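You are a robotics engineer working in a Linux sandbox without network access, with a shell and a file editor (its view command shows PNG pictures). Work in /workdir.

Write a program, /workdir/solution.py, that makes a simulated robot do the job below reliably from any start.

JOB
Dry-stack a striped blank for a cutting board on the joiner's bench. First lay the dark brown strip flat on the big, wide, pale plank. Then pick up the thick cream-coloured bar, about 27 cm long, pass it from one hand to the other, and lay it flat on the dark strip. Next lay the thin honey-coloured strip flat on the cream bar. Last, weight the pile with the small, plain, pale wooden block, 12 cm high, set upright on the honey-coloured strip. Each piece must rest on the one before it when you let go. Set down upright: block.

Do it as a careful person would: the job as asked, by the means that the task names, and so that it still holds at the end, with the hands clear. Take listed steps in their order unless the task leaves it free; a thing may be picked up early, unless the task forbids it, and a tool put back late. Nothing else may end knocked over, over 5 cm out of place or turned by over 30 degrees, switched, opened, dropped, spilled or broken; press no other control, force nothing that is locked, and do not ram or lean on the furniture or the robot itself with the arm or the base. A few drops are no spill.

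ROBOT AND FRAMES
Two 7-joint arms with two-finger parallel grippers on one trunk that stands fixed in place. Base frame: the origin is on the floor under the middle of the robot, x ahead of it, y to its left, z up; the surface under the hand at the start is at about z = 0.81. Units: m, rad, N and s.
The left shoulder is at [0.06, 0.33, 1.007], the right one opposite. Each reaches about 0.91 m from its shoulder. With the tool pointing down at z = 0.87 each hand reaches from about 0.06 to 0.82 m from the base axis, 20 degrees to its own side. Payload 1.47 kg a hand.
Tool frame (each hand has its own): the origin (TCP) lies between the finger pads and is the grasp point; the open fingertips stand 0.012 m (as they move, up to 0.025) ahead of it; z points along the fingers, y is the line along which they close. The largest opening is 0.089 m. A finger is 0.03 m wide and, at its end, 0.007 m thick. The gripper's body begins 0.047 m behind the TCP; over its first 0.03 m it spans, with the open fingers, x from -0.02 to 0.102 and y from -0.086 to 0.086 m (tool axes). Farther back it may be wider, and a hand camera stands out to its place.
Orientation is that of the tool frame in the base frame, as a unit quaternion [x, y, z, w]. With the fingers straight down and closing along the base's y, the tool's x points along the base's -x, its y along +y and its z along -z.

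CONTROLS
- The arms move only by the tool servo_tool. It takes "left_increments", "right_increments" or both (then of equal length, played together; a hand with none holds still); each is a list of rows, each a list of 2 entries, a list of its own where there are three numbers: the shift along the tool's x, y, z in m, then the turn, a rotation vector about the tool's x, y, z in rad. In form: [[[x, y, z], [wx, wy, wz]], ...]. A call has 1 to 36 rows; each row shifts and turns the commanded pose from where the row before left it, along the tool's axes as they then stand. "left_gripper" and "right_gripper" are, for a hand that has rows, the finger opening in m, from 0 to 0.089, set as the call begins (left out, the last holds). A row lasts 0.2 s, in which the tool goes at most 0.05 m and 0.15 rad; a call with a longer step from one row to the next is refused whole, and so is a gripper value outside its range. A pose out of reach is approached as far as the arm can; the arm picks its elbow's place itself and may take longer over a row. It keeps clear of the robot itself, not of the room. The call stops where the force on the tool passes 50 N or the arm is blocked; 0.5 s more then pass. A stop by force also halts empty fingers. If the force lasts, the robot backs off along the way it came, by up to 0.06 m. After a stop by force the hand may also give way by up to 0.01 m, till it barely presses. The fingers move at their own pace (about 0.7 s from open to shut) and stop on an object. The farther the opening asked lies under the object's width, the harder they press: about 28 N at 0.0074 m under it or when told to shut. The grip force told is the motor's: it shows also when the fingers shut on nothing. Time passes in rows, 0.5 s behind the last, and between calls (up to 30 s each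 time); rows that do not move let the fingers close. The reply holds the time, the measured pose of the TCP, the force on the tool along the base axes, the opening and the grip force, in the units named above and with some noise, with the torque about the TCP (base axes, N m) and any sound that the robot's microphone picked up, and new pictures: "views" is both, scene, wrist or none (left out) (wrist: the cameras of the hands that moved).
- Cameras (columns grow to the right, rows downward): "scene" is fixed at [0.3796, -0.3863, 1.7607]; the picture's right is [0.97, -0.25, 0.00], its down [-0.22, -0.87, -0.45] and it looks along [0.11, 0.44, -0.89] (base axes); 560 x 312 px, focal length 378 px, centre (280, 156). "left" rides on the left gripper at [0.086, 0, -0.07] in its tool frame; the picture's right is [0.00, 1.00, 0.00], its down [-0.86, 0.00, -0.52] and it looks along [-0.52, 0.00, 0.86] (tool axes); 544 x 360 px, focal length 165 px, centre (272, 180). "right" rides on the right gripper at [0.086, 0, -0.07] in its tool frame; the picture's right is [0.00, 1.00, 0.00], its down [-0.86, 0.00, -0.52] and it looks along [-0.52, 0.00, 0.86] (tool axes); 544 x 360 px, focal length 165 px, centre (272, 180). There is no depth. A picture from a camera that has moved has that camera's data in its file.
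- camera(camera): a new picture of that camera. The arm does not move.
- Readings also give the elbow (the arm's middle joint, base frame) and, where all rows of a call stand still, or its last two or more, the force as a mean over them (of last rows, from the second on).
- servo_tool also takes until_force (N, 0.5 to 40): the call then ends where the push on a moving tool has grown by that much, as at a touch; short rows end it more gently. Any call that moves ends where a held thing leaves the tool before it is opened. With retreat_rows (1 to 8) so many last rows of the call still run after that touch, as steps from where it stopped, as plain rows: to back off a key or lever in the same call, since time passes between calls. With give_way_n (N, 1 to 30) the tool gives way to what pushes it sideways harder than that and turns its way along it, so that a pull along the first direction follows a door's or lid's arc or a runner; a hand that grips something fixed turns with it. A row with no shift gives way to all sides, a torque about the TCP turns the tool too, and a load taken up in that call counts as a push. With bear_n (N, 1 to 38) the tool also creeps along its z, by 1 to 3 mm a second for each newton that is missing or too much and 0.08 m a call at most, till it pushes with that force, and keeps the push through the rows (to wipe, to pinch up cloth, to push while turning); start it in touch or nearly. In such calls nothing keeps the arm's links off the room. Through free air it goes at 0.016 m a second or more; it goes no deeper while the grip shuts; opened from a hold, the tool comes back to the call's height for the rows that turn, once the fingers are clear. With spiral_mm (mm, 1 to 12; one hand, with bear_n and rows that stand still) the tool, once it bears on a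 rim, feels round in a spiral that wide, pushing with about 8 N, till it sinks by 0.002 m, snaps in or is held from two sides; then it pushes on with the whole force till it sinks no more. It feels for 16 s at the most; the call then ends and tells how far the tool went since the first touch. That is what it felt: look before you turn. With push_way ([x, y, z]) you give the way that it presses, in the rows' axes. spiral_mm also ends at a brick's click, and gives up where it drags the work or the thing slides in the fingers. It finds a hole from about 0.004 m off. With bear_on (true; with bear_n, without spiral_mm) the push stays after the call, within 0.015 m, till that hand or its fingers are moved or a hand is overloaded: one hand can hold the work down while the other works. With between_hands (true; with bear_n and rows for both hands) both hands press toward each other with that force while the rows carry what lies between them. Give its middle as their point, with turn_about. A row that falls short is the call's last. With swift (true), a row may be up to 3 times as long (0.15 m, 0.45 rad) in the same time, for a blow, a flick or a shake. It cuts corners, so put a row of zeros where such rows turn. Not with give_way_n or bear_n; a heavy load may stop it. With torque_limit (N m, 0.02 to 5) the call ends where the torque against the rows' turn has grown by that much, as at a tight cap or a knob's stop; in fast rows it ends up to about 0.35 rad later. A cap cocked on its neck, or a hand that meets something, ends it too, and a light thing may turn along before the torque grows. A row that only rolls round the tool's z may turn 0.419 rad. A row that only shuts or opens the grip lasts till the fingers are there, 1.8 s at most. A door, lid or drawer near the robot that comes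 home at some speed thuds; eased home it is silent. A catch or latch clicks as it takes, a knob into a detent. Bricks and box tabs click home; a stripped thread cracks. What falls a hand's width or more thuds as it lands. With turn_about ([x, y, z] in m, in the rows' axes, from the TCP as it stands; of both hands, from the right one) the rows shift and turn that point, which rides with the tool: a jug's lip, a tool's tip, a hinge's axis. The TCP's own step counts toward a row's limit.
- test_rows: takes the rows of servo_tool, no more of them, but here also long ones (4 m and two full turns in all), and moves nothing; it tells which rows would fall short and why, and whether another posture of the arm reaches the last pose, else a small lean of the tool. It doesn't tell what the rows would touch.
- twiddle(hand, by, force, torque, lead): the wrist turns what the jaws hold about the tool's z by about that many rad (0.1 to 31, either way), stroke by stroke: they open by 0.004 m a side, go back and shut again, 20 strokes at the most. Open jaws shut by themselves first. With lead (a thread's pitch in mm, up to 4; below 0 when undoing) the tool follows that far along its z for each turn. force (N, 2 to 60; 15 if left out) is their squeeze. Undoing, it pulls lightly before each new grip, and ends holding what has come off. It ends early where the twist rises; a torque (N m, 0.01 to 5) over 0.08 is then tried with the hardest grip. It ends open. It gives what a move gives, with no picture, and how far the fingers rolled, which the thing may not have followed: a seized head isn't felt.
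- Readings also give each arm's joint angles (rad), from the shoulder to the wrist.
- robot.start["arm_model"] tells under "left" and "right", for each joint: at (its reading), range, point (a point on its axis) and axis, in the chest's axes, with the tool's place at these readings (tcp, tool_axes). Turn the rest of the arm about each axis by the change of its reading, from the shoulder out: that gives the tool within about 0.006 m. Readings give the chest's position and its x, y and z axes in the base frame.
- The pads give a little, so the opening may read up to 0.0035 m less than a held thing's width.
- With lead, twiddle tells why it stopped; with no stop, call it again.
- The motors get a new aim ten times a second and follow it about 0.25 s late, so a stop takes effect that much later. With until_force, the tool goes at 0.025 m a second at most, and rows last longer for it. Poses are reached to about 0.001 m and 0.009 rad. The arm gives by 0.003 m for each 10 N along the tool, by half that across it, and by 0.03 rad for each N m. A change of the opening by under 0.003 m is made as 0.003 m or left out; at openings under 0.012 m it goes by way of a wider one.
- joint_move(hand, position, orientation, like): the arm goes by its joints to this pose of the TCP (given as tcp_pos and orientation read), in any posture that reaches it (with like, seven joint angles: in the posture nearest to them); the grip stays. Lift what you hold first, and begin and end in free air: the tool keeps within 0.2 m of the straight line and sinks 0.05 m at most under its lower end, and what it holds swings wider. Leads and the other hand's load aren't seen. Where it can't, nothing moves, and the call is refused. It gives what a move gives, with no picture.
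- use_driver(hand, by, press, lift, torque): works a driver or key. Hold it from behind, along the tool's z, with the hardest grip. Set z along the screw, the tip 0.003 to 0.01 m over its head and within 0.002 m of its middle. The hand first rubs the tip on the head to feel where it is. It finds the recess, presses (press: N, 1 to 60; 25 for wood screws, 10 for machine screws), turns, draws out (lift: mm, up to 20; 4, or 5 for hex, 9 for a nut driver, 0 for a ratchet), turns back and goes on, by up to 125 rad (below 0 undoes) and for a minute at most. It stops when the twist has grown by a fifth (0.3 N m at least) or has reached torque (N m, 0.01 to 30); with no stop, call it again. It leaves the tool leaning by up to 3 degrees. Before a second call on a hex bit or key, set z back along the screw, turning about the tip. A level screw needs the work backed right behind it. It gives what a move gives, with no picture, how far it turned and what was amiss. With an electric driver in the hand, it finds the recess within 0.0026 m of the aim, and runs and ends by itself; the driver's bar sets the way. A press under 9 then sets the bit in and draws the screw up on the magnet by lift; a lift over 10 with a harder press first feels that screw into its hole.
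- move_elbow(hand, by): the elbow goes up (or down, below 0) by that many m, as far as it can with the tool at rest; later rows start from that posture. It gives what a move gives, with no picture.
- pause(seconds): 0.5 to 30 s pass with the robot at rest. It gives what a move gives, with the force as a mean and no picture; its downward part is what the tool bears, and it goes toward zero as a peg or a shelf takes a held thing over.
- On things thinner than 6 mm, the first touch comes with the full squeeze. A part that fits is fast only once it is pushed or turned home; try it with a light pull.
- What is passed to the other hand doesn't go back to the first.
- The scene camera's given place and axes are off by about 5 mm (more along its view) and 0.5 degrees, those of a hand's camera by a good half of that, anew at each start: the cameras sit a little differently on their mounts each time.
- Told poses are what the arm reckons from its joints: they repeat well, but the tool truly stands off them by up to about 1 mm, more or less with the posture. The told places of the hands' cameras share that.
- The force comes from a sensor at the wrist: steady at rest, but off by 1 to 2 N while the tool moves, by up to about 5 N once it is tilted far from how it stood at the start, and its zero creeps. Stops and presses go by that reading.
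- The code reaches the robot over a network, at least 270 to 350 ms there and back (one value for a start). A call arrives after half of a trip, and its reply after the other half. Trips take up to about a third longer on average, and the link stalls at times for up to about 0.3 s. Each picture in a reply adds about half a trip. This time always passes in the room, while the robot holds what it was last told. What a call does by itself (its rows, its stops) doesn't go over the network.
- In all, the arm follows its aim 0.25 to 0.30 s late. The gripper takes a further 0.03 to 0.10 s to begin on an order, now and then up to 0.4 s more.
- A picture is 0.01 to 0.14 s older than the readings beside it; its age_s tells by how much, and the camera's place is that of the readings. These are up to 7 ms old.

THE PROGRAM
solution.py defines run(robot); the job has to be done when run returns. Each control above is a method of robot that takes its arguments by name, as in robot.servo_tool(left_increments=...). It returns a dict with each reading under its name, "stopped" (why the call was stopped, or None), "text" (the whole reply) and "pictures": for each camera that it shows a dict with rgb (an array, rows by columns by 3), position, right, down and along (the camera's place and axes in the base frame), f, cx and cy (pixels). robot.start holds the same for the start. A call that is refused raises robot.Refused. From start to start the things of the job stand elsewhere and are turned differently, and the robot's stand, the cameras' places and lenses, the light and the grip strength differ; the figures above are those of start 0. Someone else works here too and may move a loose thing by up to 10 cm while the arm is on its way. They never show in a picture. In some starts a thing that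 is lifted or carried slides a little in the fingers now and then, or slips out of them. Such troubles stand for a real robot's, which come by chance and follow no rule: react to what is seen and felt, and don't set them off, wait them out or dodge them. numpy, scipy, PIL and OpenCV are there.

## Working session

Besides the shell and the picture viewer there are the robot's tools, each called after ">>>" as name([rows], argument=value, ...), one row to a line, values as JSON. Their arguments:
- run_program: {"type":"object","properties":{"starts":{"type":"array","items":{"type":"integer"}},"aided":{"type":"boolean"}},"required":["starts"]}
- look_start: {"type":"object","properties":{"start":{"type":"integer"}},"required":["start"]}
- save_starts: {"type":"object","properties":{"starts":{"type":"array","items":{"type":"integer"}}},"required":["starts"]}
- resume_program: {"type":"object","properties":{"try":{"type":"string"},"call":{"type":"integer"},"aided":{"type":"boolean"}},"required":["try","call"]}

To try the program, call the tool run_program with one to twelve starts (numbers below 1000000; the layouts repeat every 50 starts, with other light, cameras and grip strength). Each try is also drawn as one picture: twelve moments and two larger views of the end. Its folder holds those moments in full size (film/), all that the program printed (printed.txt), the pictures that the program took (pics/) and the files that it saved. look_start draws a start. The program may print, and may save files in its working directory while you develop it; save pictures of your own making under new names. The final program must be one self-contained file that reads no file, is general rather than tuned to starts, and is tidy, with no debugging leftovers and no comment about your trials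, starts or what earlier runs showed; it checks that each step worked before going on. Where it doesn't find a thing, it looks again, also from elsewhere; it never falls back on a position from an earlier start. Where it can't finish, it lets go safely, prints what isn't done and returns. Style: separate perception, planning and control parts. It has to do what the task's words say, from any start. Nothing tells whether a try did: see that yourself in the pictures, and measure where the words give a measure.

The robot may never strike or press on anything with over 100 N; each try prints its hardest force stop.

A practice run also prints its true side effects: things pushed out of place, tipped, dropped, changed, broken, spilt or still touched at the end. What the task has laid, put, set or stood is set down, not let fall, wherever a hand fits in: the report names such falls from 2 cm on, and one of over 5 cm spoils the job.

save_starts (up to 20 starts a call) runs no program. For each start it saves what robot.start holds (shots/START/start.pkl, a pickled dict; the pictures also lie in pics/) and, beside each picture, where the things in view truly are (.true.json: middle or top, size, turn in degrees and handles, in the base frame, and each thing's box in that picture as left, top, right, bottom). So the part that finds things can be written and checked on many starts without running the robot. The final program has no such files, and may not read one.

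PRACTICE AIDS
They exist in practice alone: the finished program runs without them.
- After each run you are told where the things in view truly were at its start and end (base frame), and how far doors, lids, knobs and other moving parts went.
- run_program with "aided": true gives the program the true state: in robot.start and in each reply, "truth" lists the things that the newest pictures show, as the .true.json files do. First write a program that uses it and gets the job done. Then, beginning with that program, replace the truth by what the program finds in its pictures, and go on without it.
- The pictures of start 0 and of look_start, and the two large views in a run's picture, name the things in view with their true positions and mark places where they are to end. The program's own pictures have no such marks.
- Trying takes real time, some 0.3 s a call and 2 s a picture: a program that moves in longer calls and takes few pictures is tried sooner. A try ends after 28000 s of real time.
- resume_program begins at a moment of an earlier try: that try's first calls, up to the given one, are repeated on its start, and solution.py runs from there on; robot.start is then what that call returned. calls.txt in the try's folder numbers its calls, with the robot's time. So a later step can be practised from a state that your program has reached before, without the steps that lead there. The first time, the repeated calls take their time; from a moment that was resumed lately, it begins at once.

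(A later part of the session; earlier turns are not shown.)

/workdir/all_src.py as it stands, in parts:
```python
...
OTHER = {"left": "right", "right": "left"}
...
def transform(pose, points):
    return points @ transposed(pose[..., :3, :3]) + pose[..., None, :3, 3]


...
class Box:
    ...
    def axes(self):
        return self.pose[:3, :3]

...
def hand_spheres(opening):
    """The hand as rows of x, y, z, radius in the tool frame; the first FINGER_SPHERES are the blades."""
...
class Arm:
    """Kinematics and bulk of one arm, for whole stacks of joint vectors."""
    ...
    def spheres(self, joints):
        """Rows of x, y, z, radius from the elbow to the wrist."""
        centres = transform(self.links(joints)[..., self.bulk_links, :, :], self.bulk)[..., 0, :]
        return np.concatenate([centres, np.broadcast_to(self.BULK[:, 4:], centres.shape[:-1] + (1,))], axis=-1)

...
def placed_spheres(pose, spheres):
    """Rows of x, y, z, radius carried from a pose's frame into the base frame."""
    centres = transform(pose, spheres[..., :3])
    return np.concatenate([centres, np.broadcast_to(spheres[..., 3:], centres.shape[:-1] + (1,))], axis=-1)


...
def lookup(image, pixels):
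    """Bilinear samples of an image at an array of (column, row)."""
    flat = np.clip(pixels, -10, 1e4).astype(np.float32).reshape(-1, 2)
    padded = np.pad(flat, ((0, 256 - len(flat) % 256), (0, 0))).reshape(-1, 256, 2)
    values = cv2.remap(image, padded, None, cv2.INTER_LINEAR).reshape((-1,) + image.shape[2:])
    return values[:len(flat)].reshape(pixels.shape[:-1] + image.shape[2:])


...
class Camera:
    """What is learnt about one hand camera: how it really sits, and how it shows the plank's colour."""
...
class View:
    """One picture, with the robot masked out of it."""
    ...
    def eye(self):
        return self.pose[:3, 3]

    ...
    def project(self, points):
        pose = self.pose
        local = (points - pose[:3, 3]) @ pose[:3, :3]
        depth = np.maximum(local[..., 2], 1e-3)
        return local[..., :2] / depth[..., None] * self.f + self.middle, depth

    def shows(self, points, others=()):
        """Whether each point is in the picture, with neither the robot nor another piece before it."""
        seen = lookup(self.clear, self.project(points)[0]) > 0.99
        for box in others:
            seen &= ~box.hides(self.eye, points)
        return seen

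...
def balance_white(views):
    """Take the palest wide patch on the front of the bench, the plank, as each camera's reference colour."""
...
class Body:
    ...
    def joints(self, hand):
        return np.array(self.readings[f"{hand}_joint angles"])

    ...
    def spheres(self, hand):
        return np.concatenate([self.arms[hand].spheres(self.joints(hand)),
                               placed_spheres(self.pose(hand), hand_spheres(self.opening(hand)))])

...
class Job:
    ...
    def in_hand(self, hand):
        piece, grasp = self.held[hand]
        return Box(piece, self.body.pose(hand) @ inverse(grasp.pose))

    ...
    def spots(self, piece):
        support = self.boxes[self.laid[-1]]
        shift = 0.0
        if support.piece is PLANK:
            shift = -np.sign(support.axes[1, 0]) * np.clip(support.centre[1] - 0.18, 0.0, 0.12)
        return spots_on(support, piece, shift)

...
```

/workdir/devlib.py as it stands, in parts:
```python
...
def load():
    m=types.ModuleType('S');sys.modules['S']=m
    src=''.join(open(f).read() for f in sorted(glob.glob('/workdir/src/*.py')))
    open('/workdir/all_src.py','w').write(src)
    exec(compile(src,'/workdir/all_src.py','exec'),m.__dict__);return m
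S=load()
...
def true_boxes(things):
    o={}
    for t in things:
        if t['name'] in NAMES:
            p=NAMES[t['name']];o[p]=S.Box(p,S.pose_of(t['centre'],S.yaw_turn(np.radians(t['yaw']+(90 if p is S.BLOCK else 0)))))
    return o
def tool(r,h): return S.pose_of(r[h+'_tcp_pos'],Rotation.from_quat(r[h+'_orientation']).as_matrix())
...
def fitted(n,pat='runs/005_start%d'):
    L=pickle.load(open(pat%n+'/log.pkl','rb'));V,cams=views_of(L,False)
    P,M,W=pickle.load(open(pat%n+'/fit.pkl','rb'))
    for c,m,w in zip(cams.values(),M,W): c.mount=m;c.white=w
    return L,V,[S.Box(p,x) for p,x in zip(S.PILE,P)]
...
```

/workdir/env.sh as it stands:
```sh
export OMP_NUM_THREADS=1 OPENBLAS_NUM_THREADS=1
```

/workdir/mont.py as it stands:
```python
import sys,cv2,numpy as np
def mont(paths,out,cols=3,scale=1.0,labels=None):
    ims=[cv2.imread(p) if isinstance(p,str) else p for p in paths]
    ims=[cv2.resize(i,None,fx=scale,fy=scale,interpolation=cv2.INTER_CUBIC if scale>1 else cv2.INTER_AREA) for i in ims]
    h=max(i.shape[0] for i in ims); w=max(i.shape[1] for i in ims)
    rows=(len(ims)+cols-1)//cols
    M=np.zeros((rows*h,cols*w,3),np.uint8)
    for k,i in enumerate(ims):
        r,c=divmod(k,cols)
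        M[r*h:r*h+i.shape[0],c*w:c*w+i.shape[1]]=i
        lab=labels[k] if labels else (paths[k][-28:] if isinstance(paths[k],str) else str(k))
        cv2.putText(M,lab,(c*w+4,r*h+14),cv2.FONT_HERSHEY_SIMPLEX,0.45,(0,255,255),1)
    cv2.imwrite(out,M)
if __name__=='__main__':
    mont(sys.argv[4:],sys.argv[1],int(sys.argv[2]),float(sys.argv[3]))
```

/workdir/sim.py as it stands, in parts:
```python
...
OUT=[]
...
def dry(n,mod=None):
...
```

>>> run_program(starts=[0,16], aided=true)

```text
start 0: the program ran to its end; ended at 1066 s after 360 calls; force stops 0; side effects: none; picture: runs/006_start0/film.png
truly, at the start (base frame, m): walnut strip middle [0.531, -0.16, 0.817], turned 0.0 degrees; maple plank middle [0.481, 0.246, 0.82], turned 90.0 degrees; maple offcut middle [0.551, -0.251, 0.821], turned -7.0 degrees; oak strip middle [0.701, -0.012, 0.817], turned -132.0 degrees; beech block middle [0.661, 0.156, 0.87], turned 155.0 degrees; joiner mallet middle [0.575, -0.376, 0.875], turned -90.0 degrees
truly, at the end (base frame, m): walnut strip middle [0.531, -0.16, 0.817], turned 0.0 degrees; maple plank middle [0.481, 0.246, 0.82], turned 90.0 degrees; maple offcut middle [0.551, -0.251, 0.821], turned -7.0 degrees; oak strip middle [0.701, -0.012, 0.817], turned -132.0 degrees; beech block middle [0.661, 0.156, 0.87], turned 155.0 degrees; belt sander middle [0.527, 0.718, 0.912], turned -90.0 degrees; bench holdfast middle [0.577, -0.45, 0.879], turned -90.0 degrees; joiner mallet middle [0.575, -0.376, 0.875], turned -90.0 degrees; dowel jig middle [0.711, 0.515, 0.875], turned -85.0 degrees; aluminium track middle [0.7, 0.83, 1.175], turned -90.0 degrees
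Setback: the dark strip does not keep still.
Setback: the dark strip does not keep still.
Setback: the dark strip does not keep still.
Setback: the dark strip does not keep still.
Setback: the dark strip does not keep still.
Setback: the dark strip does not keep still.
Setback: the dark strip does not keep still.
Setback: the dark strip is not where it was.
Not done: dark strip, cream bar, honey strip, block

start 16: the program ran to its end; ended at 1053 s after 399 calls; force stops 0; side effects: none; picture: runs/006_start16/film.png
truly, at the start (base frame, m): walnut strip middle [0.459, -0.163, 0.817], turned 6.0 degrees; maple plank middle [0.406, 0.237, 0.82], turned -101.0 degrees; maple offcut middle [0.469, -0.26, 0.821], turned 0.0 degrees; oak strip middle [0.746, -0.065, 0.817], turned 17.0 degrees; beech block middle [0.657, 0.112, 0.87], turned -50.0 degrees; joiner mallet middle [0.513, -0.376, 0.875], turned -90.0 degrees; long pine plank middle [0.77, 0.25, 1.202], turned -90.0 degrees; bench holdfast middle [0.515, -0.45, 0.879], turned -90.0 degrees
truly, at the end (base frame, m): walnut strip middle [0.397, 0.19, 0.837], turned 79.0 degrees; maple plank middle [0.406, 0.237, 0.82], turned -101.0 degrees; maple offcut middle [0.395, 0.192, 0.855], turned 80.0 degrees; oak strip middle [0.395, 0.192, 0.873], turned 80.0 degrees; beech block middle [0.657, 0.112, 0.87], turned -50.0 degrees; belt sander middle [0.477, 0.718, 0.912], turned -90.0 degrees; joiner mallet middle [0.513, -0.376, 0.875], turned -90.0 degrees; bench holdfast middle [0.515, -0.45, 0.879], turned -90.0 degrees; dowel jig middle [0.649, 0.515, 0.875], turned -85.0 degrees; aluminium track middle [0.65, 0.83, 1.175], turned -90.0 degrees; long padauk plank middle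 [0.73, 0.45, 1.235], turned -90.0 degrees
Setback: the dark strip is not where it was.
Setback: there is no clear way to take the dark strip.
Setback: there is no clear way to take the dark strip.
Setback: the dark strip does not keep still.
The dark strip is laid.
The cream bar is laid.
The honey strip is laid.
Setback: there is no clear way to take the block.
solution.py:524: RuntimeWarning: Mean of empty slice.
  return Evidence(shares @ (sums / (counts + 1)) / (shares.sum() + 1e-9), tints.sum() / (len(tints) + 1), seen.mean())
  ret = ret.dtype.type(ret / rcount)
Setback: there is no clear way to take the block.
Setback: there is no clear way to take the block.
Setback: the block is not where it was.
Not done: block
```

```bash
cd /workdir; wc -l src/*; head -50 runs/006_start0/dev.txt | cut -c1-220 | tail -38; echo; grep -n "cpu" runs/006_*/dev.txt
```

```text
   51 src/00_head.py
  246 src/10_geometry.py
  338 src/20_perception.py
  128 src/25_scene.py
  247 src/30_planning.py
   86 src/40_control.py
  298 src/50_job.py
 1394 total
24  . r 4 {'right_gripper': 0.089} [ 0.54 -0.12  1.01] F [ 0.6 -0.2 -0.4] op 0.0889 0N t41  
26  . r 18 {'right_gripper': 0.089} [ 0.361 -0.381  1.101] F [ 0.2  0.4 -0.5] op 0.0889 0N t46  
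26 find_pieces err(-0.5 -0.5 0.0 | -0.0) tilt 0.0/0 e0.60 t0.95 s1.00 =0.60; err(-0.6 -0.7 0.0 | 0.0) tilt 0.0/0 e0.52 t0.74 s1.00 =0.52; err(-0.8 -0.9 0.0 | 0.3) tilt 0.0/0 e0.56 t0.84 s1.00 =0.56; err(-1.1 -0.7 0.0 | -
26 plan_pick dark strip left 1.3 w50+34 off+0 lean24 camU [3.1s]
26 plan_pick dark strip right 1.0 w50+34 off+0 lean12 camT [0.6s]
27  . r 19  [ 0.505 -0.161  0.954] F [ 0.6  0.3 -0.5] op 0.0889 0N t79  
28 relocate dark strip 1v moved 1.0 err(-0.0 -1.3 0.0 | -0.2) tilt 0.0/0 e0.48 t0.27 s1.00 =0.27 [0.5s]
29  . r 8 {'right_gripper': np.float64(0.084)} [ 0.52  -0.162  0.892] F [ 0.5  0.4 -0.6] op 0.0839 0N t82  
30 relocate dark strip 1v moved 140.0 err(171.0 -1.1 0.0 | 0.1) tilt 0.0/0 e0.41 t0.68 s0.43 =0.37 [0.3s]
31  . r 8  [ 0.506 -0.161  0.955] F [ 0.4  0.2 -0.4] op 0.0839 0N t86  
32  . r 19 {'right_gripper': 0.089} [ 0.36  -0.38   1.101] F [ 0.5  0.2 -0.5] op 0.0889 0N t90  
32 plan_pick dark strip left 1.8 w50+34 off+0 lean44 camT [1.4s]
32 plan_pick dark strip right 1.8 w50+34 off-20 lean34 camT [1.1s]
33  . r 19  [ 0.615 -0.162  0.938] F [0.8 0.1 0.1] op 0.0889 0N t98  
34 relocate dark strip 1v moved 140.0 err(-1.2 -1.2 0.0 | -0.1) tilt 0.0/0 e0.49 t0.13 s0.54 =0.21 [0.3s]
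35  . r 19 {'right_gripper': 0.089} [ 0.36  -0.382  1.1  ] F [-0.2  0.2 -0.1] op 0.0889 0N t103  
35 plan_pick dark strip left 1.3 w50+34 off+0 lean24 camU [3.1s]
35 plan_pick dark strip right 1.0 w50+34 off+0 lean12 camT [0.6s]
36  . r 19  [ 0.505 -0.161  0.954] F [ 0.5  0.1 -0.5] op 0.0889 0N t112  
37 relocate dark strip 1v moved 1.7 err(0.5 -1.3 0.0 | -0.2) tilt 0.0/0 e0.49 t0.28 s1.00 =0.29 [0.3s]
38  . r 8 {'right_gripper': np.float64(0.084)} [ 0.52  -0.162  0.891] F [ 0.3  0.  -0.3] op 0.0839 0N t115  
39 relocate dark strip 1v moved 140.0 err(171.6 -1.4 0.0 | 0.1) tilt 0.0/0 e0.37 t0.58 s0.43 =0.31 [0.3s]
40  . r 8  [ 0.506 -0.161  0.955] F [ 0.4  0.4 -0.6] op 0.0839 0N t118  
41  . r 19 {'right_gripper': 0.089} [ 0.36  -0.379  1.1  ] F [ 0.4  0.3 -0.2] op 0.0889 0N t123  
41 plan_pick dark strip left 1.8 w50+34 off+0 lean44 camT [1.9s]
41 plan_pick dark strip right 1.7 w50+34 off+0 lean34 camT [1.6s]
42  . r 19  [ 0.637 -0.162  0.941] F [ 0.6  0.2 -0.4] op 0.0889 0N t131  
43 relocate dark strip 1v moved 140.0 err(5.2 -0.8 0.0 | -0.1) tilt 0.0/0 e0.44 t0.10 s0.51 =0.18 [0.3s]
44  . r 19 {'right_gripper': 0.089} [ 0.358 -0.379  1.101] F [ 0.4  0.1 -0.4] op 0.0889 0N t137  
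45  . l 3 {'left_gripper': 0.089} [0.36 0.56 1.1 ] F [-0.1  0.1 -0.1] op 0.0889 0N t138  
46  . r 3 {'right_gripper': 0.089} [ 0.36 -0.38  1.1 ] F [ 0.5  0.3 -0.2] op 0.0889 0N t140  
47  . l 11 {'left_gripper': 0.089} [0.4   0.27  1.099] F [ 0.3  0.  -0.2] op 0.0889 0N t143  
49  . l 5 {'left_gripper': 0.089} [0.47  0.26  1.091] F [ 0.  -0.1 -0.2] op 0.0889 0N t145  
51  . l 5 {'left_gripper': 0.089} [0.45  0.189 1.069] F [ 0.   0.1 -0.2] op 0.0889 0N t148  
53  . l 22 {'left_gripper': 0.089} [0.5   0.2   1.041] F [-0.1 -0.2 -0.1] op 0.0889 0N t154  
55  . l 4 {'left_gripper': 0.089} [0.55 0.19 1.01] F [0.  0.3 0.1] op 0.0889 0N t156  
57  . l 5 {'left_gripper': 0.089} [0.539 0.12  1.01 ] F [-0.1 -0.2 -0.4] op 0.0889 0N t159  
59  . l 17 {'left_gripper': 0.089} [0.36  0.561 1.099] F [ 0.   0.4 -0.2] op 0.0889 0N t164  

runs/006_start0/dev.txt:361:360 cpu 295
runs/006_start16/dev.txt:394:399 cpu 310
```

```bash
cd /workdir && cat >> devlib.py <<'E'
def load_log(run):
    L=pickle.load(open(f'runs/{run}/log.pkl','rb'))
    for _,_,r in L:
        for p in r.get('pictures',{}).values():
            if p['rgb'].ndim<3: p['rgb']=cv2.imdecode(p['rgb'],1)
    return L
def log_views(L):
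    """index -> View, plus cameras; each view has .truth (boxes) and .state"""
    st=L[0][2];arms={h:S.Arm(h,st) for h in S.HANDS};cams={h:S.Camera() for h in S.HANDS};V={};r=st
    for i,(name,k,rep) in enumerate(L):
        if name=='servo_tool': r=rep
        if name=='camera':
            h=k['camera'];o=S.OTHER[h]
            V[i]=(lambda h=h,o=o,r=r,rep=rep:_mk(cams,arms,h,o,r,rep))
    return V,cams
def _mk(cams,arms,h,o,r,rep):
    sp=np.concatenate([arms[o].spheres(np.array(r[o+'_joint angles'])),S.placed_spheres(tool(r,o),S.hand_spheres(r[o+'_opening']))])
    v=S.View(cams[h],rep['pictures'][h],tool(r,h),min(r[h+'_opening'],.089),sp);v.rgb=rep['pictures'][h]['rgb'];v.hand=h;v.state=r;v.things=rep.get('truth') or [];v.truth=true_boxes(v.things);return v
E
cat > show.py <<'E'
from devlib import *
from mont import mont
L=load_log(sys.argv[1]);ids=[int(a) for a in sys.argv[3:]]
mont([list(L[i][2]['pictures'].values())[0]['rgb'][...,::-1].copy() for i in ids],'v/a.png',3 if len(ids)>4 else 2,float(sys.argv[2]),labels=[str(i) for i in ids])
E
python3 show.py 006_start0 0.9 14 28 30 34 37 43; sed -n '/plan_pick dark strip right/,$p' runs/006_start16/dev.txt | grep -v " \. " | cut -c1-150 | sed -n '40,125p'
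```

```text
142 relocate honey strip 12v moved 0.2 err(-0.1 -1.2 0.0 | 0.3) tilt 0.0/0 e0.52 t0.94 s1.00 =0.52 [1.2s]
142 relocate cream bar 12v moved 0.1 err(-0.0 -0.6 0.0 | -0.2) tilt 0.0/0 e0.57 t0.95 s1.00 =0.57 [1.2s]
142 relocate dark strip 12v moved 147.3 err(0.1 0.1 0.0 | 0.2) tilt 0.0/0 e0.51 t0.69 s1.00 =0.50 [1.2s]
142 plan_pick dark strip left 1.2 w50+34 off+0 lean12 camU [3.7s]
142 plan_pick dark strip right 1.0 w50+34 off+0 lean0 cam- [0.9s]
144 relocate dark strip 1v moved 1.6 err(-0.1 -1.4 0.0 | 0.3) tilt 0.0/0 e0.52 t0.23 s0.86 =0.27 [0.3s]
146 relocate dark strip 1v moved 9.1 err(-9.2 -2.3 0.0 | 0.4) tilt 0.0/0 e0.51 t0.10 s0.86 =0.21 [0.3s]
148 plan_pick dark strip left 1.2 w50+34 off+0 lean12 camU [4.1s]
148 plan_pick dark strip right 1.0 w50+34 off+0 lean0 cam- [0.9s]
150 relocate dark strip 1v moved 118.1 err(108.2 10.7 0.0 | 0.4) tilt 0.0/0 e0.39 t0.44 s0.54 =0.29 [0.3s]
151 plan_pick dark strip left 1.4 w50+34 off+0 lean12 camU [3.5s]
151 plan_pick dark strip right 1.1 w50+34 off+0 lean12 camT [0.9s]
153 relocate dark strip 1v moved 109.9 err(-1.0 -1.1 0.0 | 0.4) tilt 0.0/0 e0.46 t0.10 s1.00 =0.18 [0.3s]
154 plan_pick dark strip left 1.2 w50+34 off+0 lean12 camU [3.0s]
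154 plan_pick dark strip right 1.0 w50+34 off+0 lean0 cam- [0.6s]
156 relocate dark strip 1v moved 0.8 err(-0.3 -1.3 0.0 | 0.3) tilt 0.0/0 e0.49 t0.23 s0.86 =0.26 [0.6s]
158 relocate dark strip 1v moved 7.0 err(-7.2 -2.2 0.0 | 0.4) tilt 0.0/0 e0.54 t0.11 s0.85 =0.22 [0.3s]
160 relocate dark strip 1v moved 140.0 err(145.9 15.0 0.0 | 0.3) tilt 0.0/0 e0.47 t0.26 s0.38 =0.23 [0.3s]
190 relocate plank 12v moved 0.0 err(1.5 -0.9 0.0 | 0.3) tilt 0.0/0 e0.62 t0.93 s0.91 =0.62 [4.0s]
190 relocate block 12v moved 0.1 err(0.1 -0.7 0.0 | 0.7) tilt 0.0/0 e0.45 t0.94 s1.00 =0.45 [1.6s]
190 relocate honey strip 12v moved 0.2 err(-0.3 -1.1 0.0 | 0.3) tilt 0.0/0 e0.53 t0.94 s1.00 =0.53 [1.4s]
190 relocate cream bar 12v moved 0.1 err(0.0 -0.6 0.0 | -0.2) tilt 0.0/0 e0.56 t0.95 s1.00 =0.56 [1.5s]
190 relocate dark strip 12v moved 140.0 err(0.1 0.0 0.0 | 0.2) tilt 0.0/0 e0.51 t0.71 s1.00 =0.51 [1.7s]
190 plan_pick dark strip left 1.3 w50+34 off+0 lean12 camU [5.7s]
190 plan_pick dark strip right 1.0 w50+34 off+0 lean0 cam- [0.9s]
192 relocate dark strip 1v moved 1.6 err(-0.5 -1.5 0.0 | 0.3) tilt 0.0/0 e0.52 t0.23 s1.00 =0.28 [0.7s]
194 relocate dark strip 1v moved 7.4 err(-7.8 -2.3 0.0 | 0.4) tilt 0.0/0 e0.53 t0.12 s0.85 =0.22 [0.6s]
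196 relocate dark strip 1v moved 0.2 err(-7.8 -2.1 0.0 | 0.4) tilt 0.0/0 e0.50 t0.06 s0.59 =0.18 [0.7s]
199 check_grip right err(-8.2 -1.7 -0.6 | -0.5) tilt 0.5/0 e0.59 t0.05 s0.43 =0.19 [0.0s]
199 plan_put 0.4 [0.1s]
202 check_grip right err(-1.6 -8.0 0.4 | 0.1) tilt 0.4/0 e0.71 t0.49 s0.43 =0.53 [0.1s]
202 relocate plank 2v moved 1.2 err(0.9 0.1 0.0 | 0.2) tilt 0.0/0 e0.67 t0.80 s0.54 =0.67 [2.8s]
204 check_grip right err(-1.3 -8.1 -1.1 | 0.2) tilt 0.5/0 e0.75 t0.54 s0.46 =0.61 [0.0s]
212 relocate plank 3v moved 0.7 err(0.8 -0.5 0.0 | 0.2) tilt 0.0/0 e0.63 t0.92 s0.82 =0.63 [2.8s]
212 relocate dark strip 3v moved 7.4 err(0.8 -1.2 0.0 | 0.3) tilt 0.0/0 e0.62 t0.63 s0.95 =0.58 [0.8s]
212 plan_pick cream bar left 2.8 w60+29 off-50 lean34 camU [1.1s]
212 plan_pick cream bar right 2.3 w60+29 off-50 lean24 camU [1.5s]
214 relocate cream bar 1v moved 0.7 err(-0.4 -0.1 0.0 | -0.1) tilt 0.0/0 e0.60 t0.84 s1.00 =0.60 [0.4s]
216 relocate cream bar 1v moved 0.3 err(-0.5 0.1 0.0 | -0.1) tilt 0.0/0 e0.59 t0.75 s1.00 =0.59 [0.6s]
218 relocate cream bar 1v moved 0.4 err(-0.1 0.0 0.0 | -0.1) tilt 0.0/0 e0.50 t0.64 s0.99 =0.47 [0.7s]
221 check_grip right err(0.2 -0.3 1.9 | -0.4) tilt 0.7/0 e0.45 t0.62 s0.78 =0.41 [0.0s]
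221 plan_put 0.9 [0.2s]
224 check_grip right err(0.3 -0.3 3.1 | -1.0) tilt 4.8/6 e0.32 t0.70 s0.78 =0.32 [0.0s]
224 plan_pick cream bar left 1.0 w60+29 off+20 lean49 camT [0.5s]
227 check_grip right err(0.5 -0.7 1.1 | -1.2) tilt 5.6/6 e0.48 t0.65 s0.81 =0.46 [0.0s]
230 check_grip right err(0.6 -0.6 1.8 | -1.3) tilt 5.4/6 e0.45 t0.62 s0.82 =0.42 [0.0s]
233 check_grip right err(0.7 -0.6 1.6 | -1.3) tilt 5.4/6 e0.44 t0.52 s0.84 =0.36 [0.0s]
238 check_grip left err(1.4 2.4 3.4 | -0.4) tilt 5.4/6 e0.59 t0.63 s0.49 =0.54 [0.0s]
238 plan_put 0.2 [0.1s]
241 check_grip left err(0.9 1.4 3.8 | -0.5) tilt 0.8/1 e0.61 t0.61 s0.47 =0.54 [0.1s]
241 relocate plank 2v moved 1.6 err(0.1 -1.1 0.0 | 0.4) tilt 0.0/0 e0.63 t0.91 s0.36 =0.54 [2.6s]
241 relocate dark strip 2v moved 3.0 err(-0.4 1.6 0.0 | 0.3) tilt 0.0/0 e0.61 t0.61 s0.50 =0.55 [0.9s]
243 check_grip left err(1.9 0.4 1.8 | -0.9) tilt 0.5/1 e0.40 t0.67 s0.50 =0.39 [0.0s]
251 relocate plank 3v moved 1.9 err(0.6 -0.3 0.0 | 0.1) tilt 0.0/0 e0.62 t0.91 s0.92 =0.62 [2.6s]
251 relocate cream bar 3v moved 1.8 err(2.1 -0.8 0.0 | -0.1) tilt 0.0/0 e0.42 t0.81 s1.00 =0.42 [1.0s]
251 plan_pick honey strip left 2.5 w50+19 off-35 lean34 camU [3.6s]
251 plan_pick honey strip right 2.4 w50+19 off-35 lean34 camT [2.2s]
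253 relocate honey strip 1v moved 1.1 err(0.3 -2.1 0.0 | 0.2) tilt 0.0/0 e0.60 t0.88 s1.00 =0.60 [0.7s]
255 relocate honey strip 1v moved 0.3 err(0.1 -2.0 0.0 | 0.1) tilt 0.0/0 e0.58 t0.74 s1.00 =0.58 [0.6s]
257 relocate honey strip 1v moved 0.9 err(0.9 -1.6 0.0 | 0.1) tilt 0.0/0 e0.62 t0.53 s0.76 =0.51 [0.5s]
260 check_grip right err(-0.1 -1.6 0.9 | 0.1) tilt 0.0/0 e0.65 t0.51 s0.56 =0.53 [0.0s]
260 plan_put 0.6 [0.1s]
263 check_grip right err(1.2 -2.1 2.7 | -0.3) tilt 0.6/0 e0.61 t0.55 s0.58 =0.52 [0.0s]
263 relocate plank 2v moved 1.1 err(0.4 0.3 0.0 | -0.0) tilt 0.0/0 e0.67 t0.93 s0.56 =0.67 [1.2s]
263 relocate cream bar 2v moved 0.5 err(2.1 -0.9 0.0 | 0.1) tilt 0.0/0 e0.46 t0.76 s0.59 =0.46 [0.5s]
265 check_grip right err(1.9 -1.2 1.0 | 0.4) tilt 0.2/0 e0.71 t0.54 s0.58 =0.60 [0.0s]
273 relocate plank 3v moved 2.1 err(1.6 -0.1 0.0 | 0.3) tilt 0.0/0 e0.66 t0.93 s0.69 =0.66 [2.4s]
273 relocate honey strip 3v moved 0.3 err(1.7 -1.3 0.0 | -0.1) tilt 0.0/0 e0.69 t0.71 s1.00 =0.69 [0.8s]
273 plan_pick block left 1.2 w40+34 off-11 lean42 camU [0.8s]
273 plan_pick block right 1.4 w40+34 off-13 lean54 camT [0.4s]
275 relocate block 1v moved 2.3 err(0.7 1.2 0.0 | 2.9) tilt 0.0/0 e0.42 t0.94 s1.00 =0.42 [0.5s]
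277 relocate block 1v moved 2.2 err(-1.5 0.7 0.0 | 3.6) tilt 0.0/0 e0.37 t0.91 s1.00 =0.37 [0.3s]
279 relocate block 1v moved 81.0 err(55.7 100.5 0.0 | 16.0) tilt 0.0/0 e0.28 t0.77 s1.00 =0.28 [0.2s]
281 plan_pick block left 5.0 w40+11 off-12 lean66 camU [1.2s]
281 plan_pick block right 25.0 None [0.3s]
283 relocate block 1v moved 92.0 err(176.9 141.3 0.0 | -1.0) tilt 0.0/0 e0.22 t0.67 s1.00 =0.22 [0.5s]
284 plan_pick block left 25.0 None [0.1s]
284 plan_pick block right 25.0 None [0.1s]
312 relocate plank 12v moved 0.6 err(1.7 -0.7 0.0 | 0.3) tilt 0.0/0 e0.62 t0.90 s0.90 =0.62 [4.0s]
312 relocate honey strip 12v moved 1.4 err(1.2 -0.0 0.0 | -0.0) tilt 0.0/0 e0.55 t0.69 s1.00 =0.54 [1.6s]
312 relocate plank 12v moved 0.0 err(1.7 -0.7 0.0 | 0.3) tilt 0.0/0 e0.62 t0.90 s0.90 =0.62 [2.6s]
312 relocate block 12v moved 2.9 err(177.6 143.1 0.0 | 2.3) tilt 0.0/0 e0.08 t0.01 s1.00 =0.03 [1.1s]
312 find_fallen block err(0.7 -0.8 0.0 | 1.0) tilt 0.0/0 e0.44 t0.94 s1.00 =0.44 [44.0s]
312 plan_pick block left 1.2 w40+34 off-11 lean42 camU [0.4s]
312 plan_pick block right 1.5 w40+34 off-11 lean42 camT [0.3s]
314 relocate block 1v moved 1.8 err(-0.1 0.7 0.0 | 2.6) tilt 0.0/0 e0.39 t0.93 s1.00 =0.39 [0.3s]Traceback (most recent call last):
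  File "/workdir/show.py", line 4, in <module>
    mont([list(L[i][2]['pictures'].values())[0]['rgb'][...,::-1].copy() for i in ids],'v/a.png',3 if len(ids)>4 else 2,float(sys.argv[2]),labels=[str(i) for i in ids])
          ~~~~~~~~~~~~~~~~~~~~~~~~~~~~~~~~~~^^^
IndexError: list index out of range
```

View /workdir/v/a.png

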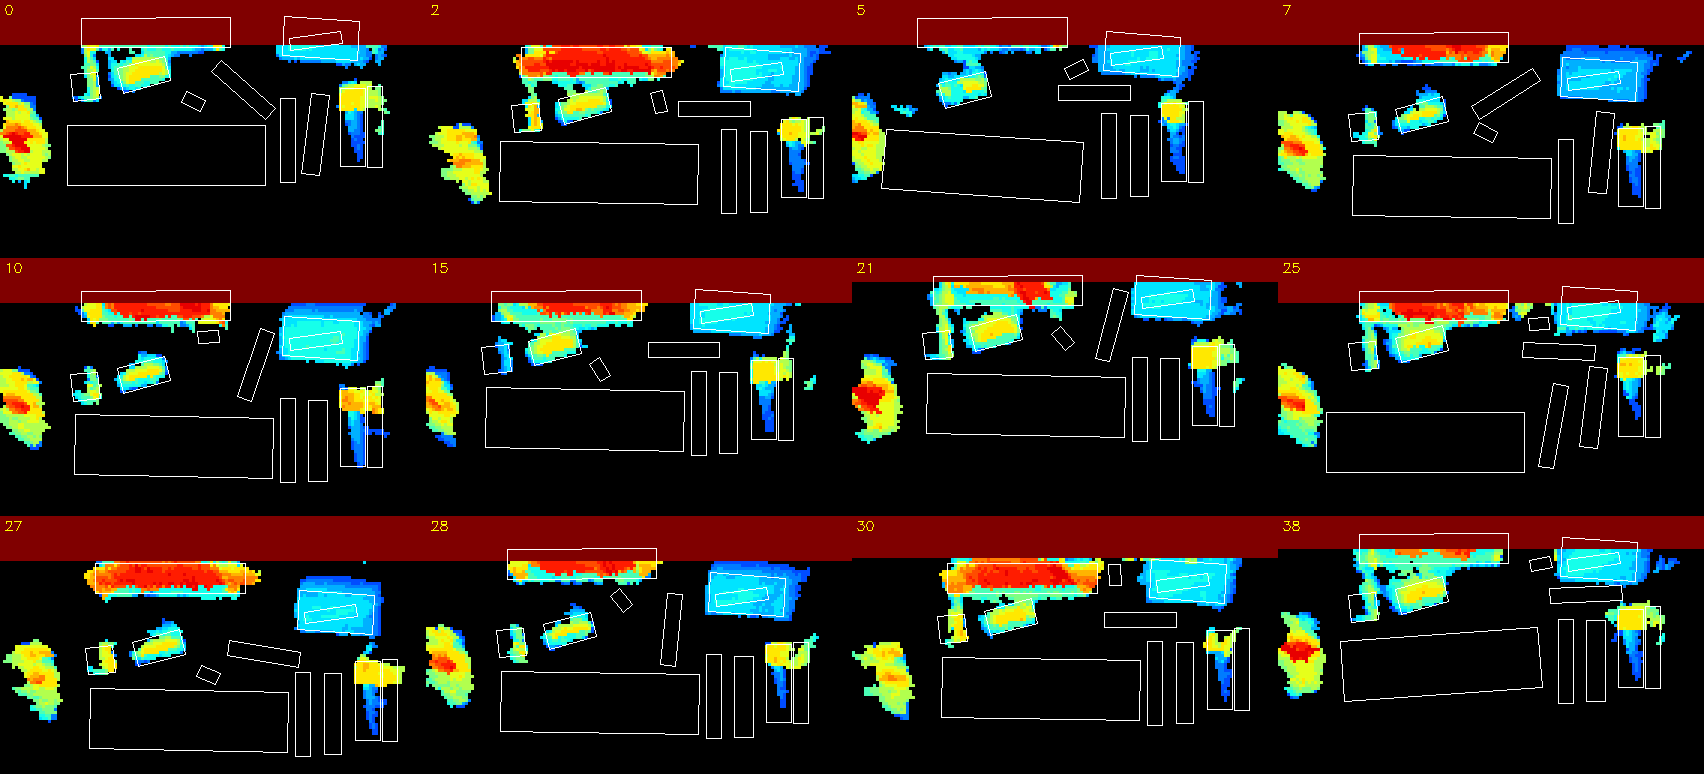

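```bash
cd /workdir && cat > show.py <<'E'
from devlib import *
from mont import mont
T=[];N=[]
for a in sys.argv[2:]:
    if '_' in a: L=load_log(a);continue
    T.append(list(L[int(a)][2]['pictures'].values())[0]['rgb'][...,::-1].copy());N.append(a)
mont(T,'v/a.png',3 if len(T)>4 else 2,float(sys.argv[1]),labels=N)
E
python3 show.py 0.9 006_start0 28 30 34 006_start16 194 196 199 275 277 279; sed -n '/^195 /,/^243 /p' runs/006_start16/dev.txt | grep " \. " | cut -c1-200
```

```text
195  . r 16 {'until_force': 5.0} [ 0.452 -0.165  0.835] F [-0.2 -0.3  0.3] op 0.0840 0N t520  
197  . r 1 {'right_gripper': 0.035} [ 0.452 -0.166  0.836] F [-0.2 -0.5  0.3] op 0.0500 28N t523  
198  . r 8  [ 0.452 -0.166  0.871] F [-0.2 -0.5 -1. ] op 0.0500 29N t526  
200  . r 18  [0.318 0.198 0.9  ] F [-0.1 -0.5 -0.9] op 0.0500 28N t531  
203  . r 9  [0.397 0.182 0.875] F [-0.5 -0.5 -1. ] op 0.0500 28N t538  
205  . r 4  [0.395 0.182 0.866] F [-0.1 -0.6 -0.9] op 0.0500 28N t540  
206  . r 15 {'until_force': 5.0} [0.395 0.183 0.858] F [-0.5 -1.2  0.8] op 0.0500 28N t543 stopped in row 12 (right hand): the force on the tool changed by as much as was asked; the commanded pose now
207  . r 1 {'right_gripper': 0.07200000000000001} [0.395 0.182 0.858] F [-0.2 -0.6  0.4] op 0.0724 0N t545  
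208  . r 13  [0.396 0.182 0.978] F [-0.2 -0.6  0.1] op 0.0724 0N t548  
210  . r 19 {'right_gripper': 0.089} [ 0.362 -0.38   1.102] F [-0.2 -0.5  0.2] op 0.0888 0N t554  
213  . r 9  [ 0.369 -0.26   0.947] F [-0.2 -0.7  0.4] op 0.0888 0N t564  
215  . r 8 {'right_gripper': 0.089} [ 0.397 -0.26   0.889] F [-0.2 -0.6  0.4] op 0.0888 0N t567  
217  . r 16 {'until_force': 5.0} [ 0.42  -0.259  0.837] F [-0.4 -0.5  0.2] op 0.0888 0N t573  
219  . r 1 {'right_gripper': 0.045} [ 0.42  -0.259  0.837] F [ 0.2 -0.9  0.2] op 0.0600 28N t576  
220  . r 8  [ 0.418 -0.259  0.873] F [-0.2 -0.4 -2.3] op 0.0600 27N t578  
222  . r 27  [ 0.364 -0.052  0.894] F [ 0.  -0.6 -2.1] op 0.0600 28N t585  
223  . r 27  [0.311 0.155 0.915] F [-0.2 -0.6 -2.3] op 0.0600 28N t592  
225  . l 10  [0.341 0.312 0.99 ] F [ 0.5  0.6 -0.4] op 0.0888 0N t596  
228  . l 8 {'left_gripper': 0.089} [0.333 0.265 0.944] F [ 0.2  1.  -0.4] op 0.0888 0N t599  
231  . l 16 {'until_force': 5.0} [0.325 0.223 0.909] F [ 0.7  0.8 -0.3] op 0.0888 0N t605  
234  . l 1 {'left_gripper': 0.045} [0.325 0.224 0.909] F [ 0.2  1.5 -0.2] op 0.0604 28N t608  
235  . r 1 {'right_gripper': 0.08199999999999999} [0.311 0.156 0.915] F [-0.2 -0.4  0.2] op 0.0816 0N t609  
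236  . r 13  [0.302 0.109 1.025] F [-0.2 -0.5  0. ] op 0.0816 0N t612  
237  . r 31 {'right_gripper': 0.089} [ 0.36  -0.38   1.099] F [ 0.  -0.4  0.2] op 0.0884 0N t619  
239  . l 3  [0.322 0.222 0.916] F [ 0.3  0.  -3.4] op 0.0604 28N t622  
242  . l 9  [0.399 0.21  0.888] F [ 0.3  0.7 -2.6] op 0.0604 28N t629  
```

View /workdir/v/a.png

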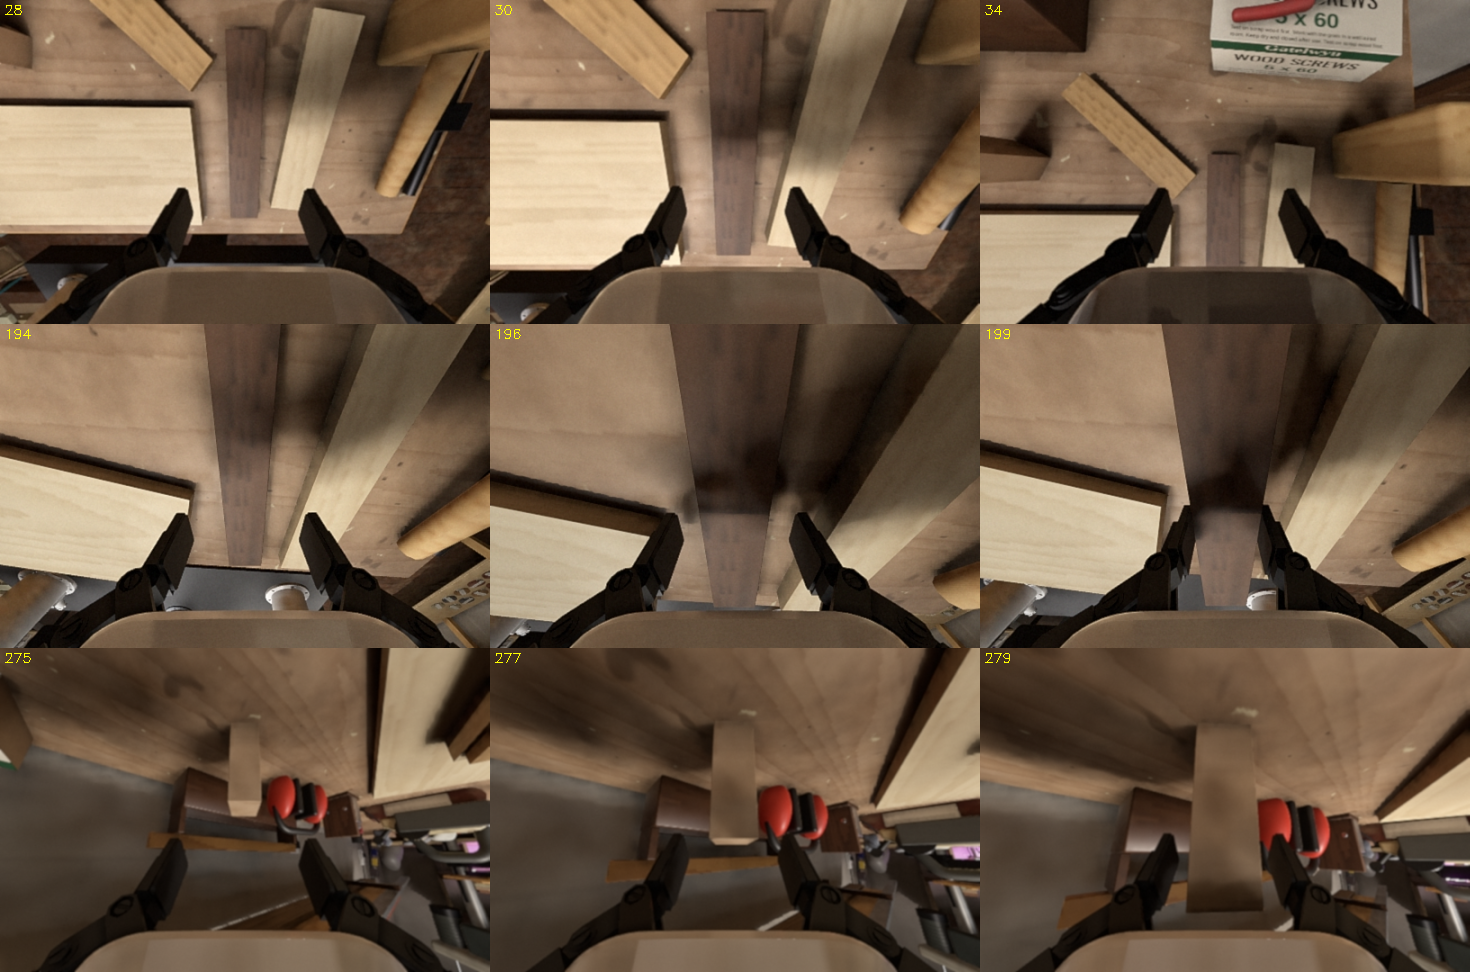

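```bash
cd /workdir && . ./env.sh && cat > t_col.py <<'E'
from devlib import *
np.set_printoptions(precision=2,suppress=True,linewidth=200)
def sample(v,B):
    o={}
    for b in B.values():
        p=S.transform(b.pose,np.array(list(S.product(np.linspace(-.8,.8,15),np.linspace(-.6,.6,5),[1])))*b.half)
        p=p[v.shows(p,[x for x in B.values() if x is not b])]
        if len(p)>15 and v.eye[2]>b.top+.01: o[b.piece.name]=np.median(S.lookup(v.colour,v.project(p)[0]),0)
    x,y=np.meshgrid(np.arange(.3,.72,.01),np.arange(-.32,.5,.01));p=np.dstack([x,y,0*x+.81]).reshape(-1,3)
    p=p[v.shows(p,B.values())]
    if len(p)>20: o['bench']=np.median(S.lookup(v.colour,v.project(p)[0]),0)
    o['mean']=v.colour.mean((0,1))
    return o
for run,ids in (('006_start0',[14,16,18,21,23,25,28,30,34]),('006_start16',[14,18,25,192,194,196,199,202,214,218,253,257,265])):
    L=load_log(run);V,c=log_views(L);B={}
    for i in sorted(V):
        B.update(true_boxes(L[i][2].get('truth') or []))
        if i in ids:
            v=V[i]();o=sample(v,B)
            print(i,v.hand[0],'mean',o['mean'],'bench',o.get('bench'),*[f'{k[:4]} {o[k]-o["bench"]}' for k in o if k not in('bench','mean')])
E
python3 t_col.py
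```

```text
21 r mean [4.26 0.23 0.22] bench [4.68 0.23 0.24] dark [-0.3   0.04 -0.05] plan [ 0.51 -0.12 -0.05] crea [ 0.41 -0.1  -0.04] hone [0.15 0.02 0.14] bloc [ 0.36 -0.04 -0.04]
23 r mean [4.32 0.22 0.22] bench [4.7  0.23 0.24] dark [-0.25  0.02 -0.06] plan [ 0.52 -0.12 -0.05] crea [ 0.39 -0.1  -0.03] hone [0.14 0.01 0.14] bloc [ 0.35 -0.04 -0.03]
25 r mean [4.37 0.22 0.22] bench [4.69 0.23 0.24] dark [-0.3   0.04 -0.05] plan [ 0.55 -0.12 -0.05] crea [ 0.01 -0.07 -0.  ] hone [0.17 0.01 0.14] bloc [ 0.39 -0.05 -0.04]
28 r mean [4.36 0.23 0.27] bench [4.77 0.22 0.23] dark [-0.19  0.01 -0.07] plan [ 0.54 -0.12 -0.05] crea [ 0.36 -0.09 -0.02] hone [0.19 0.01 0.13]
30 r mean [4.51 0.22 0.26] bench [4.88 0.21 0.22] dark [-0.18  0.   -0.08] plan [ 0.5  -0.11 -0.05] crea [-0.26 -0.04  0.03] hone [0.15 0.02 0.13]
34 r mean [4.27 0.23 0.26] bench [4.63 0.22 0.23] dark [-0.13 -0.01 -0.09] crea [-0.08 -0.07  0.01] hone [0.19 0.01 0.14]
25 r mean [4.4  0.21 0.24] bench [4.84 0.22 0.25] dark [-0.24  0.02 -0.06] plan [ 0.4  -0.11 -0.05] hone [0.06 0.02 0.15] bloc [ 0.33 -0.05 -0.03]
192 r mean [4.45 0.2  0.25] bench [4.96 0.19 0.22] dark [-0.31  0.02 -0.06] plan [ 0.38 -0.11 -0.05] crea [ 0.33 -0.09 -0.02]
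194 r mean [4.46 0.2  0.25] bench [4.94 0.19 0.22] dark [-0.33  0.02 -0.06] plan [ 0.36 -0.11 -0.05] crea [ 0.   -0.06  0.01]
196 r mean [4.22 0.23 0.27] bench [4.81 0.19 0.21] dark [-0.27  0.02 -0.06] crea [-0.48 -0.01  0.05]
199 r mean [4.34 0.21 0.26] bench [4.9  0.19 0.23] dark [-0.39  0.01 -0.07] crea [ 0.04 -0.05  0.01]
202 r mean [4.41 0.18 0.2 ] bench [4.78 0.23 0.28] dark [-0.14  0.04 -0.05] plan [ 0.07 -0.09 -0.02] hone [ 0.23 -0.    0.11]
214 r mean [4.32 0.23 0.28] bench [4.84 0.21 0.26] crea [ 0.35 -0.1  -0.04] bloc [ 0.33 -0.06 -0.05]
218 r mean [4.56 0.21 0.26] bench [4.92 0.21 0.25] crea [ 0.24 -0.09 -0.02]
253 r mean [4.22 0.23 0.27] bench [4.89 0.2  0.23] hone [-0.05  0.03  0.16]
257 r mean [4.11 0.24 0.29] bench [4.64 0.2  0.23] hone [0.06 0.04 0.17]
265 r mean [4.38 0.21 0.23] bench [4.75 0.22 0.26] hone [ 0.23 -0.01  0.09]
```

```bash
cd /workdir && . ./env.sh && cat > t_col.py <<'E'
from devlib import *
np.set_printoptions(precision=3,suppress=True,linewidth=200)
D={}
def sample(v,B,tag):
    for b in B.values():
        p=S.transform(b.pose,np.array(list(S.product(np.linspace(-.8,.8,15),np.linspace(-.6,.6,3),[1])))*b.half)
        p=p[v.shows(p,[x for x in B.values() if x is not b])]
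        if len(p)>15 and v.eye[2]>b.top+.03: D.setdefault(b.piece.name,[]).append((tag,np.median(S.lookup(v.colour,v.project(p)[0]),0)-v.camera.white))
    x,y=np.meshgrid(np.arange(.3,.72,.01),np.arange(-.32,.5,.01));p=np.dstack([x,y,0*x+.81]).reshape(-1,3)
    p=p[v.shows(p,B.values())]
    if len(p)>100: D.setdefault('bench',[]).append((tag,np.median(S.lookup(v.colour,v.project(p)[0]),0)-v.camera.white))
for n in (0,2,5,7,10,15,21,25,27,28,30,38):
    L,V,B=fitted(n)
    for v in V: sample(v,{b.piece:b for b in B},n)
for run in ('006_start0','006_start16'):
    L=load_log(run);V,c=log_views(L);B={};S.balance_white([V[i]() for i in sorted(V)[:12]])
    for i in sorted(V):
        B.update(true_boxes(L[i][2].get('truth') or []))
        if (run=='006_start0' and 26<i<45) or (run=='006_start16' and 190<i<290): sample(V[i](),B,100)
for k,R in D.items():
    t=np.array([r[0] for r in R]);A=np.array([r[1] for r in R]);ok=np.abs(A-np.median(A,0))[:,1:].max(1)<.13;A=A[ok];t=t[ok]
    print(k,len(A),'mean',A.mean(0),'sd',A.std(0),'slope',[np.polyfit(A[:,0],A[:,j],1)[0].round(3) for j in (1,2)])
    Z=A[:,1:]+0.09*A[:,:1];print('   resid mean',Z.mean(0),'sd',Z.std(0),'p2/98',np.percentile(Z,[2,98],axis=0).T.ravel(),'close',Z[t==100].mean(0),A[t==100,0].mean().round(2),'bright p2/98',np.percentile(A[:,0],[2,98]))
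E
python3 t_col.py
```

```text
plank 99 mean [-0.027  0.002  0.001] sd [0.079 0.007 0.006] slope [np.float64(-0.068), np.float64(-0.044)]
   resid mean [-0.    -0.001] sd [0.004 0.006] p2/98 [-0.008  0.011 -0.017  0.009] close [-0.    -0.002] 0.06 bright p2/98 [-0.181  0.101]
dark strip 150 mean [-0.766  0.164  0.015] sd [0.106 0.035 0.035] slope [np.float64(-0.245), np.float64(-0.254)]
   resid mean [ 0.095 -0.054] sd [0.029 0.028] p2/98 [ 0.042  0.131 -0.111 -0.018] close [ 0.067 -0.069] -0.72 bright p2/98 [-0.924 -0.522]
cream bar 121 mean [-0.025  0.001  0.005] sd [0.17  0.021 0.016] slope [np.float64(-0.098), np.float64(-0.083)]
   resid mean [-0.001  0.002] sd [0.012 0.008] p2/98 [-0.023  0.014 -0.017  0.017] close [ 0.002 -0.   ] -0.14 bright p2/98 [-0.584  0.181]
honey strip 161 mean [-0.376  0.131  0.191] sd [0.106 0.01  0.015] slope [np.float64(-0.081), np.float64(-0.109)]
   resid mean [0.097 0.157] sd [0.006 0.01 ] p2/98 [0.084 0.108 0.13  0.17 ] close [0.099 0.152] -0.37 bright p2/98 [-0.628 -0.173]
bench 193 mean [-0.493  0.113  0.048] sd [0.105 0.009 0.009] slope [np.float64(-0.048), np.float64(-0.033)]
   resid mean [0.068 0.004] sd [0.008 0.01 ] p2/98 [ 0.052  0.085 -0.016  0.024] close [0.075 0.01 ] -0.42 bright p2/98 [-0.724 -0.293]
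block 115 mean [-0.267  0.075  0.023] sd [0.246 0.015 0.013] slope [np.float64(-0.056), np.float64(-0.049)]
   resid mean [ 0.051 -0.001] sd [0.01  0.012] p2/98 [ 0.021  0.068 -0.035  0.017] close [ 0.05  -0.001] -0.12 bright p2/98 [-1.073 -0.024]
```

```bash
cd /workdir && . ./env.sh && cat > t_d.py <<'E'
from sim import *
np.set_printoptions(precision=3,suppress=True,linewidth=200)
oc=S.Job.carry
def carry(s,hand,offer=False):
    oc(s,hand,offer);b=s.in_hand(hand);print(hand,offer,b.centre,b.axes[:,0],s.body.joints(hand),s.spots(b.piece)[0].target[:3,0])
S.Job.carry=carry
for n in map(int,sys.argv[1:]): dry(n);print(*OUT,sep='\n')
E
python3 t_d.py 7 15 | cut -c1-200
```

```text
right False [0.295 0.181 0.882] [0.017 1.    0.   ] [ 1.054  0.373  0.098  1.753 -0.042  1.018 -0.386] [-0.017 -1.     0.   ]
right True [0.329 0.143 0.866] [ 0.996 -0.091 -0.014] [ 1.23   0.246  0.013  2.035 -0.545  0.837 -1.442] [0.017 1.    0.   ]
left False [0.295 0.181 0.9  ] [-0.017 -1.     0.   ] [ 1.209 -0.286 -0.323  2.456 -0.359  1.314 -0.52 ] [0.017 1.    0.   ]
    Setback: there is no clear way to take the honey strip.
7 11s r 1.1 w50+19 off+0 lean0 hd0 cam-|r 2.0 w60+29 off-35 lean24 hd-6 camU|l 1.4 w60+29 off+35 lean25 hd175 camU|l 25.0 None
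('dark strip', 'left', np.float64(1.5007928339155399), 'w50+19 off+0 lean0 hd0 cam-', 5.09616756439209)
('dark strip', 'right', np.float64(1.1448794990941302), 'w50+19 off+0 lean0 hd0 cam-', 1.070152759552002)
('cream bar', 'left', np.float64(3.211821901734205), 'w60+29 off-50 lean34 hd-6 camU', 1.1283540725708008)
('cream bar', 'right', np.float64(1.9558518609981135), 'w60+29 off-35 lean24 hd-6 camU', 0.9134340286254883)
('cream bar', 'left', np.float64(1.4358517090776972), 'w60+29 off+35 lean25 hd175 camU', 0.4906752109527588)
('honey strip', 'left', 25.0, None, 1.090747594833374)
('honey strip', 'right', 25.0, None, 0.24393582344055176)
right False [0.38  0.181 0.882] [0.017 1.    0.   ] [ 0.872  0.513  0.176  1.547 -0.097  1.09  -0.483] [-0.017 -1.     0.   ]
right True [0.574 0.145 0.865] [ 0.998  0.036 -0.048] [ 0.833  0.592  0.009  1.558 -0.379  0.753 -2.086] [0.017 1.    0.   ]
    Setback: the left hand has no clear way to the cream bar.
15 6s r 1.1 w50+19 off+0 lean0 hd0 cam-|r 1.7 w60+29 off-35 lean24 hd0 camU|l 25.0 None
('dark strip', 'left', np.float64(1.4200764263316403), 'w50+19 off+0 lean24 hd0 camU', 2.709104061126709)
('dark strip', 'right', np.float64(1.141679762122453), 'w50+19 off+0 lean0 hd0 cam-', 0.6741752624511719)
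('cream bar', 'left', np.float64(1.9444364265624974), 'w60+29 off-35 lean24 hd0 camU', 0.8492188453674316)
('cream bar', 'right', np.float64(1.7139410244719278), 'w60+29 off-35 lean24 hd0 camU', 0.8369197845458984)
('cream bar', 'left', 25.0, None, 0.16749072074890137)
```

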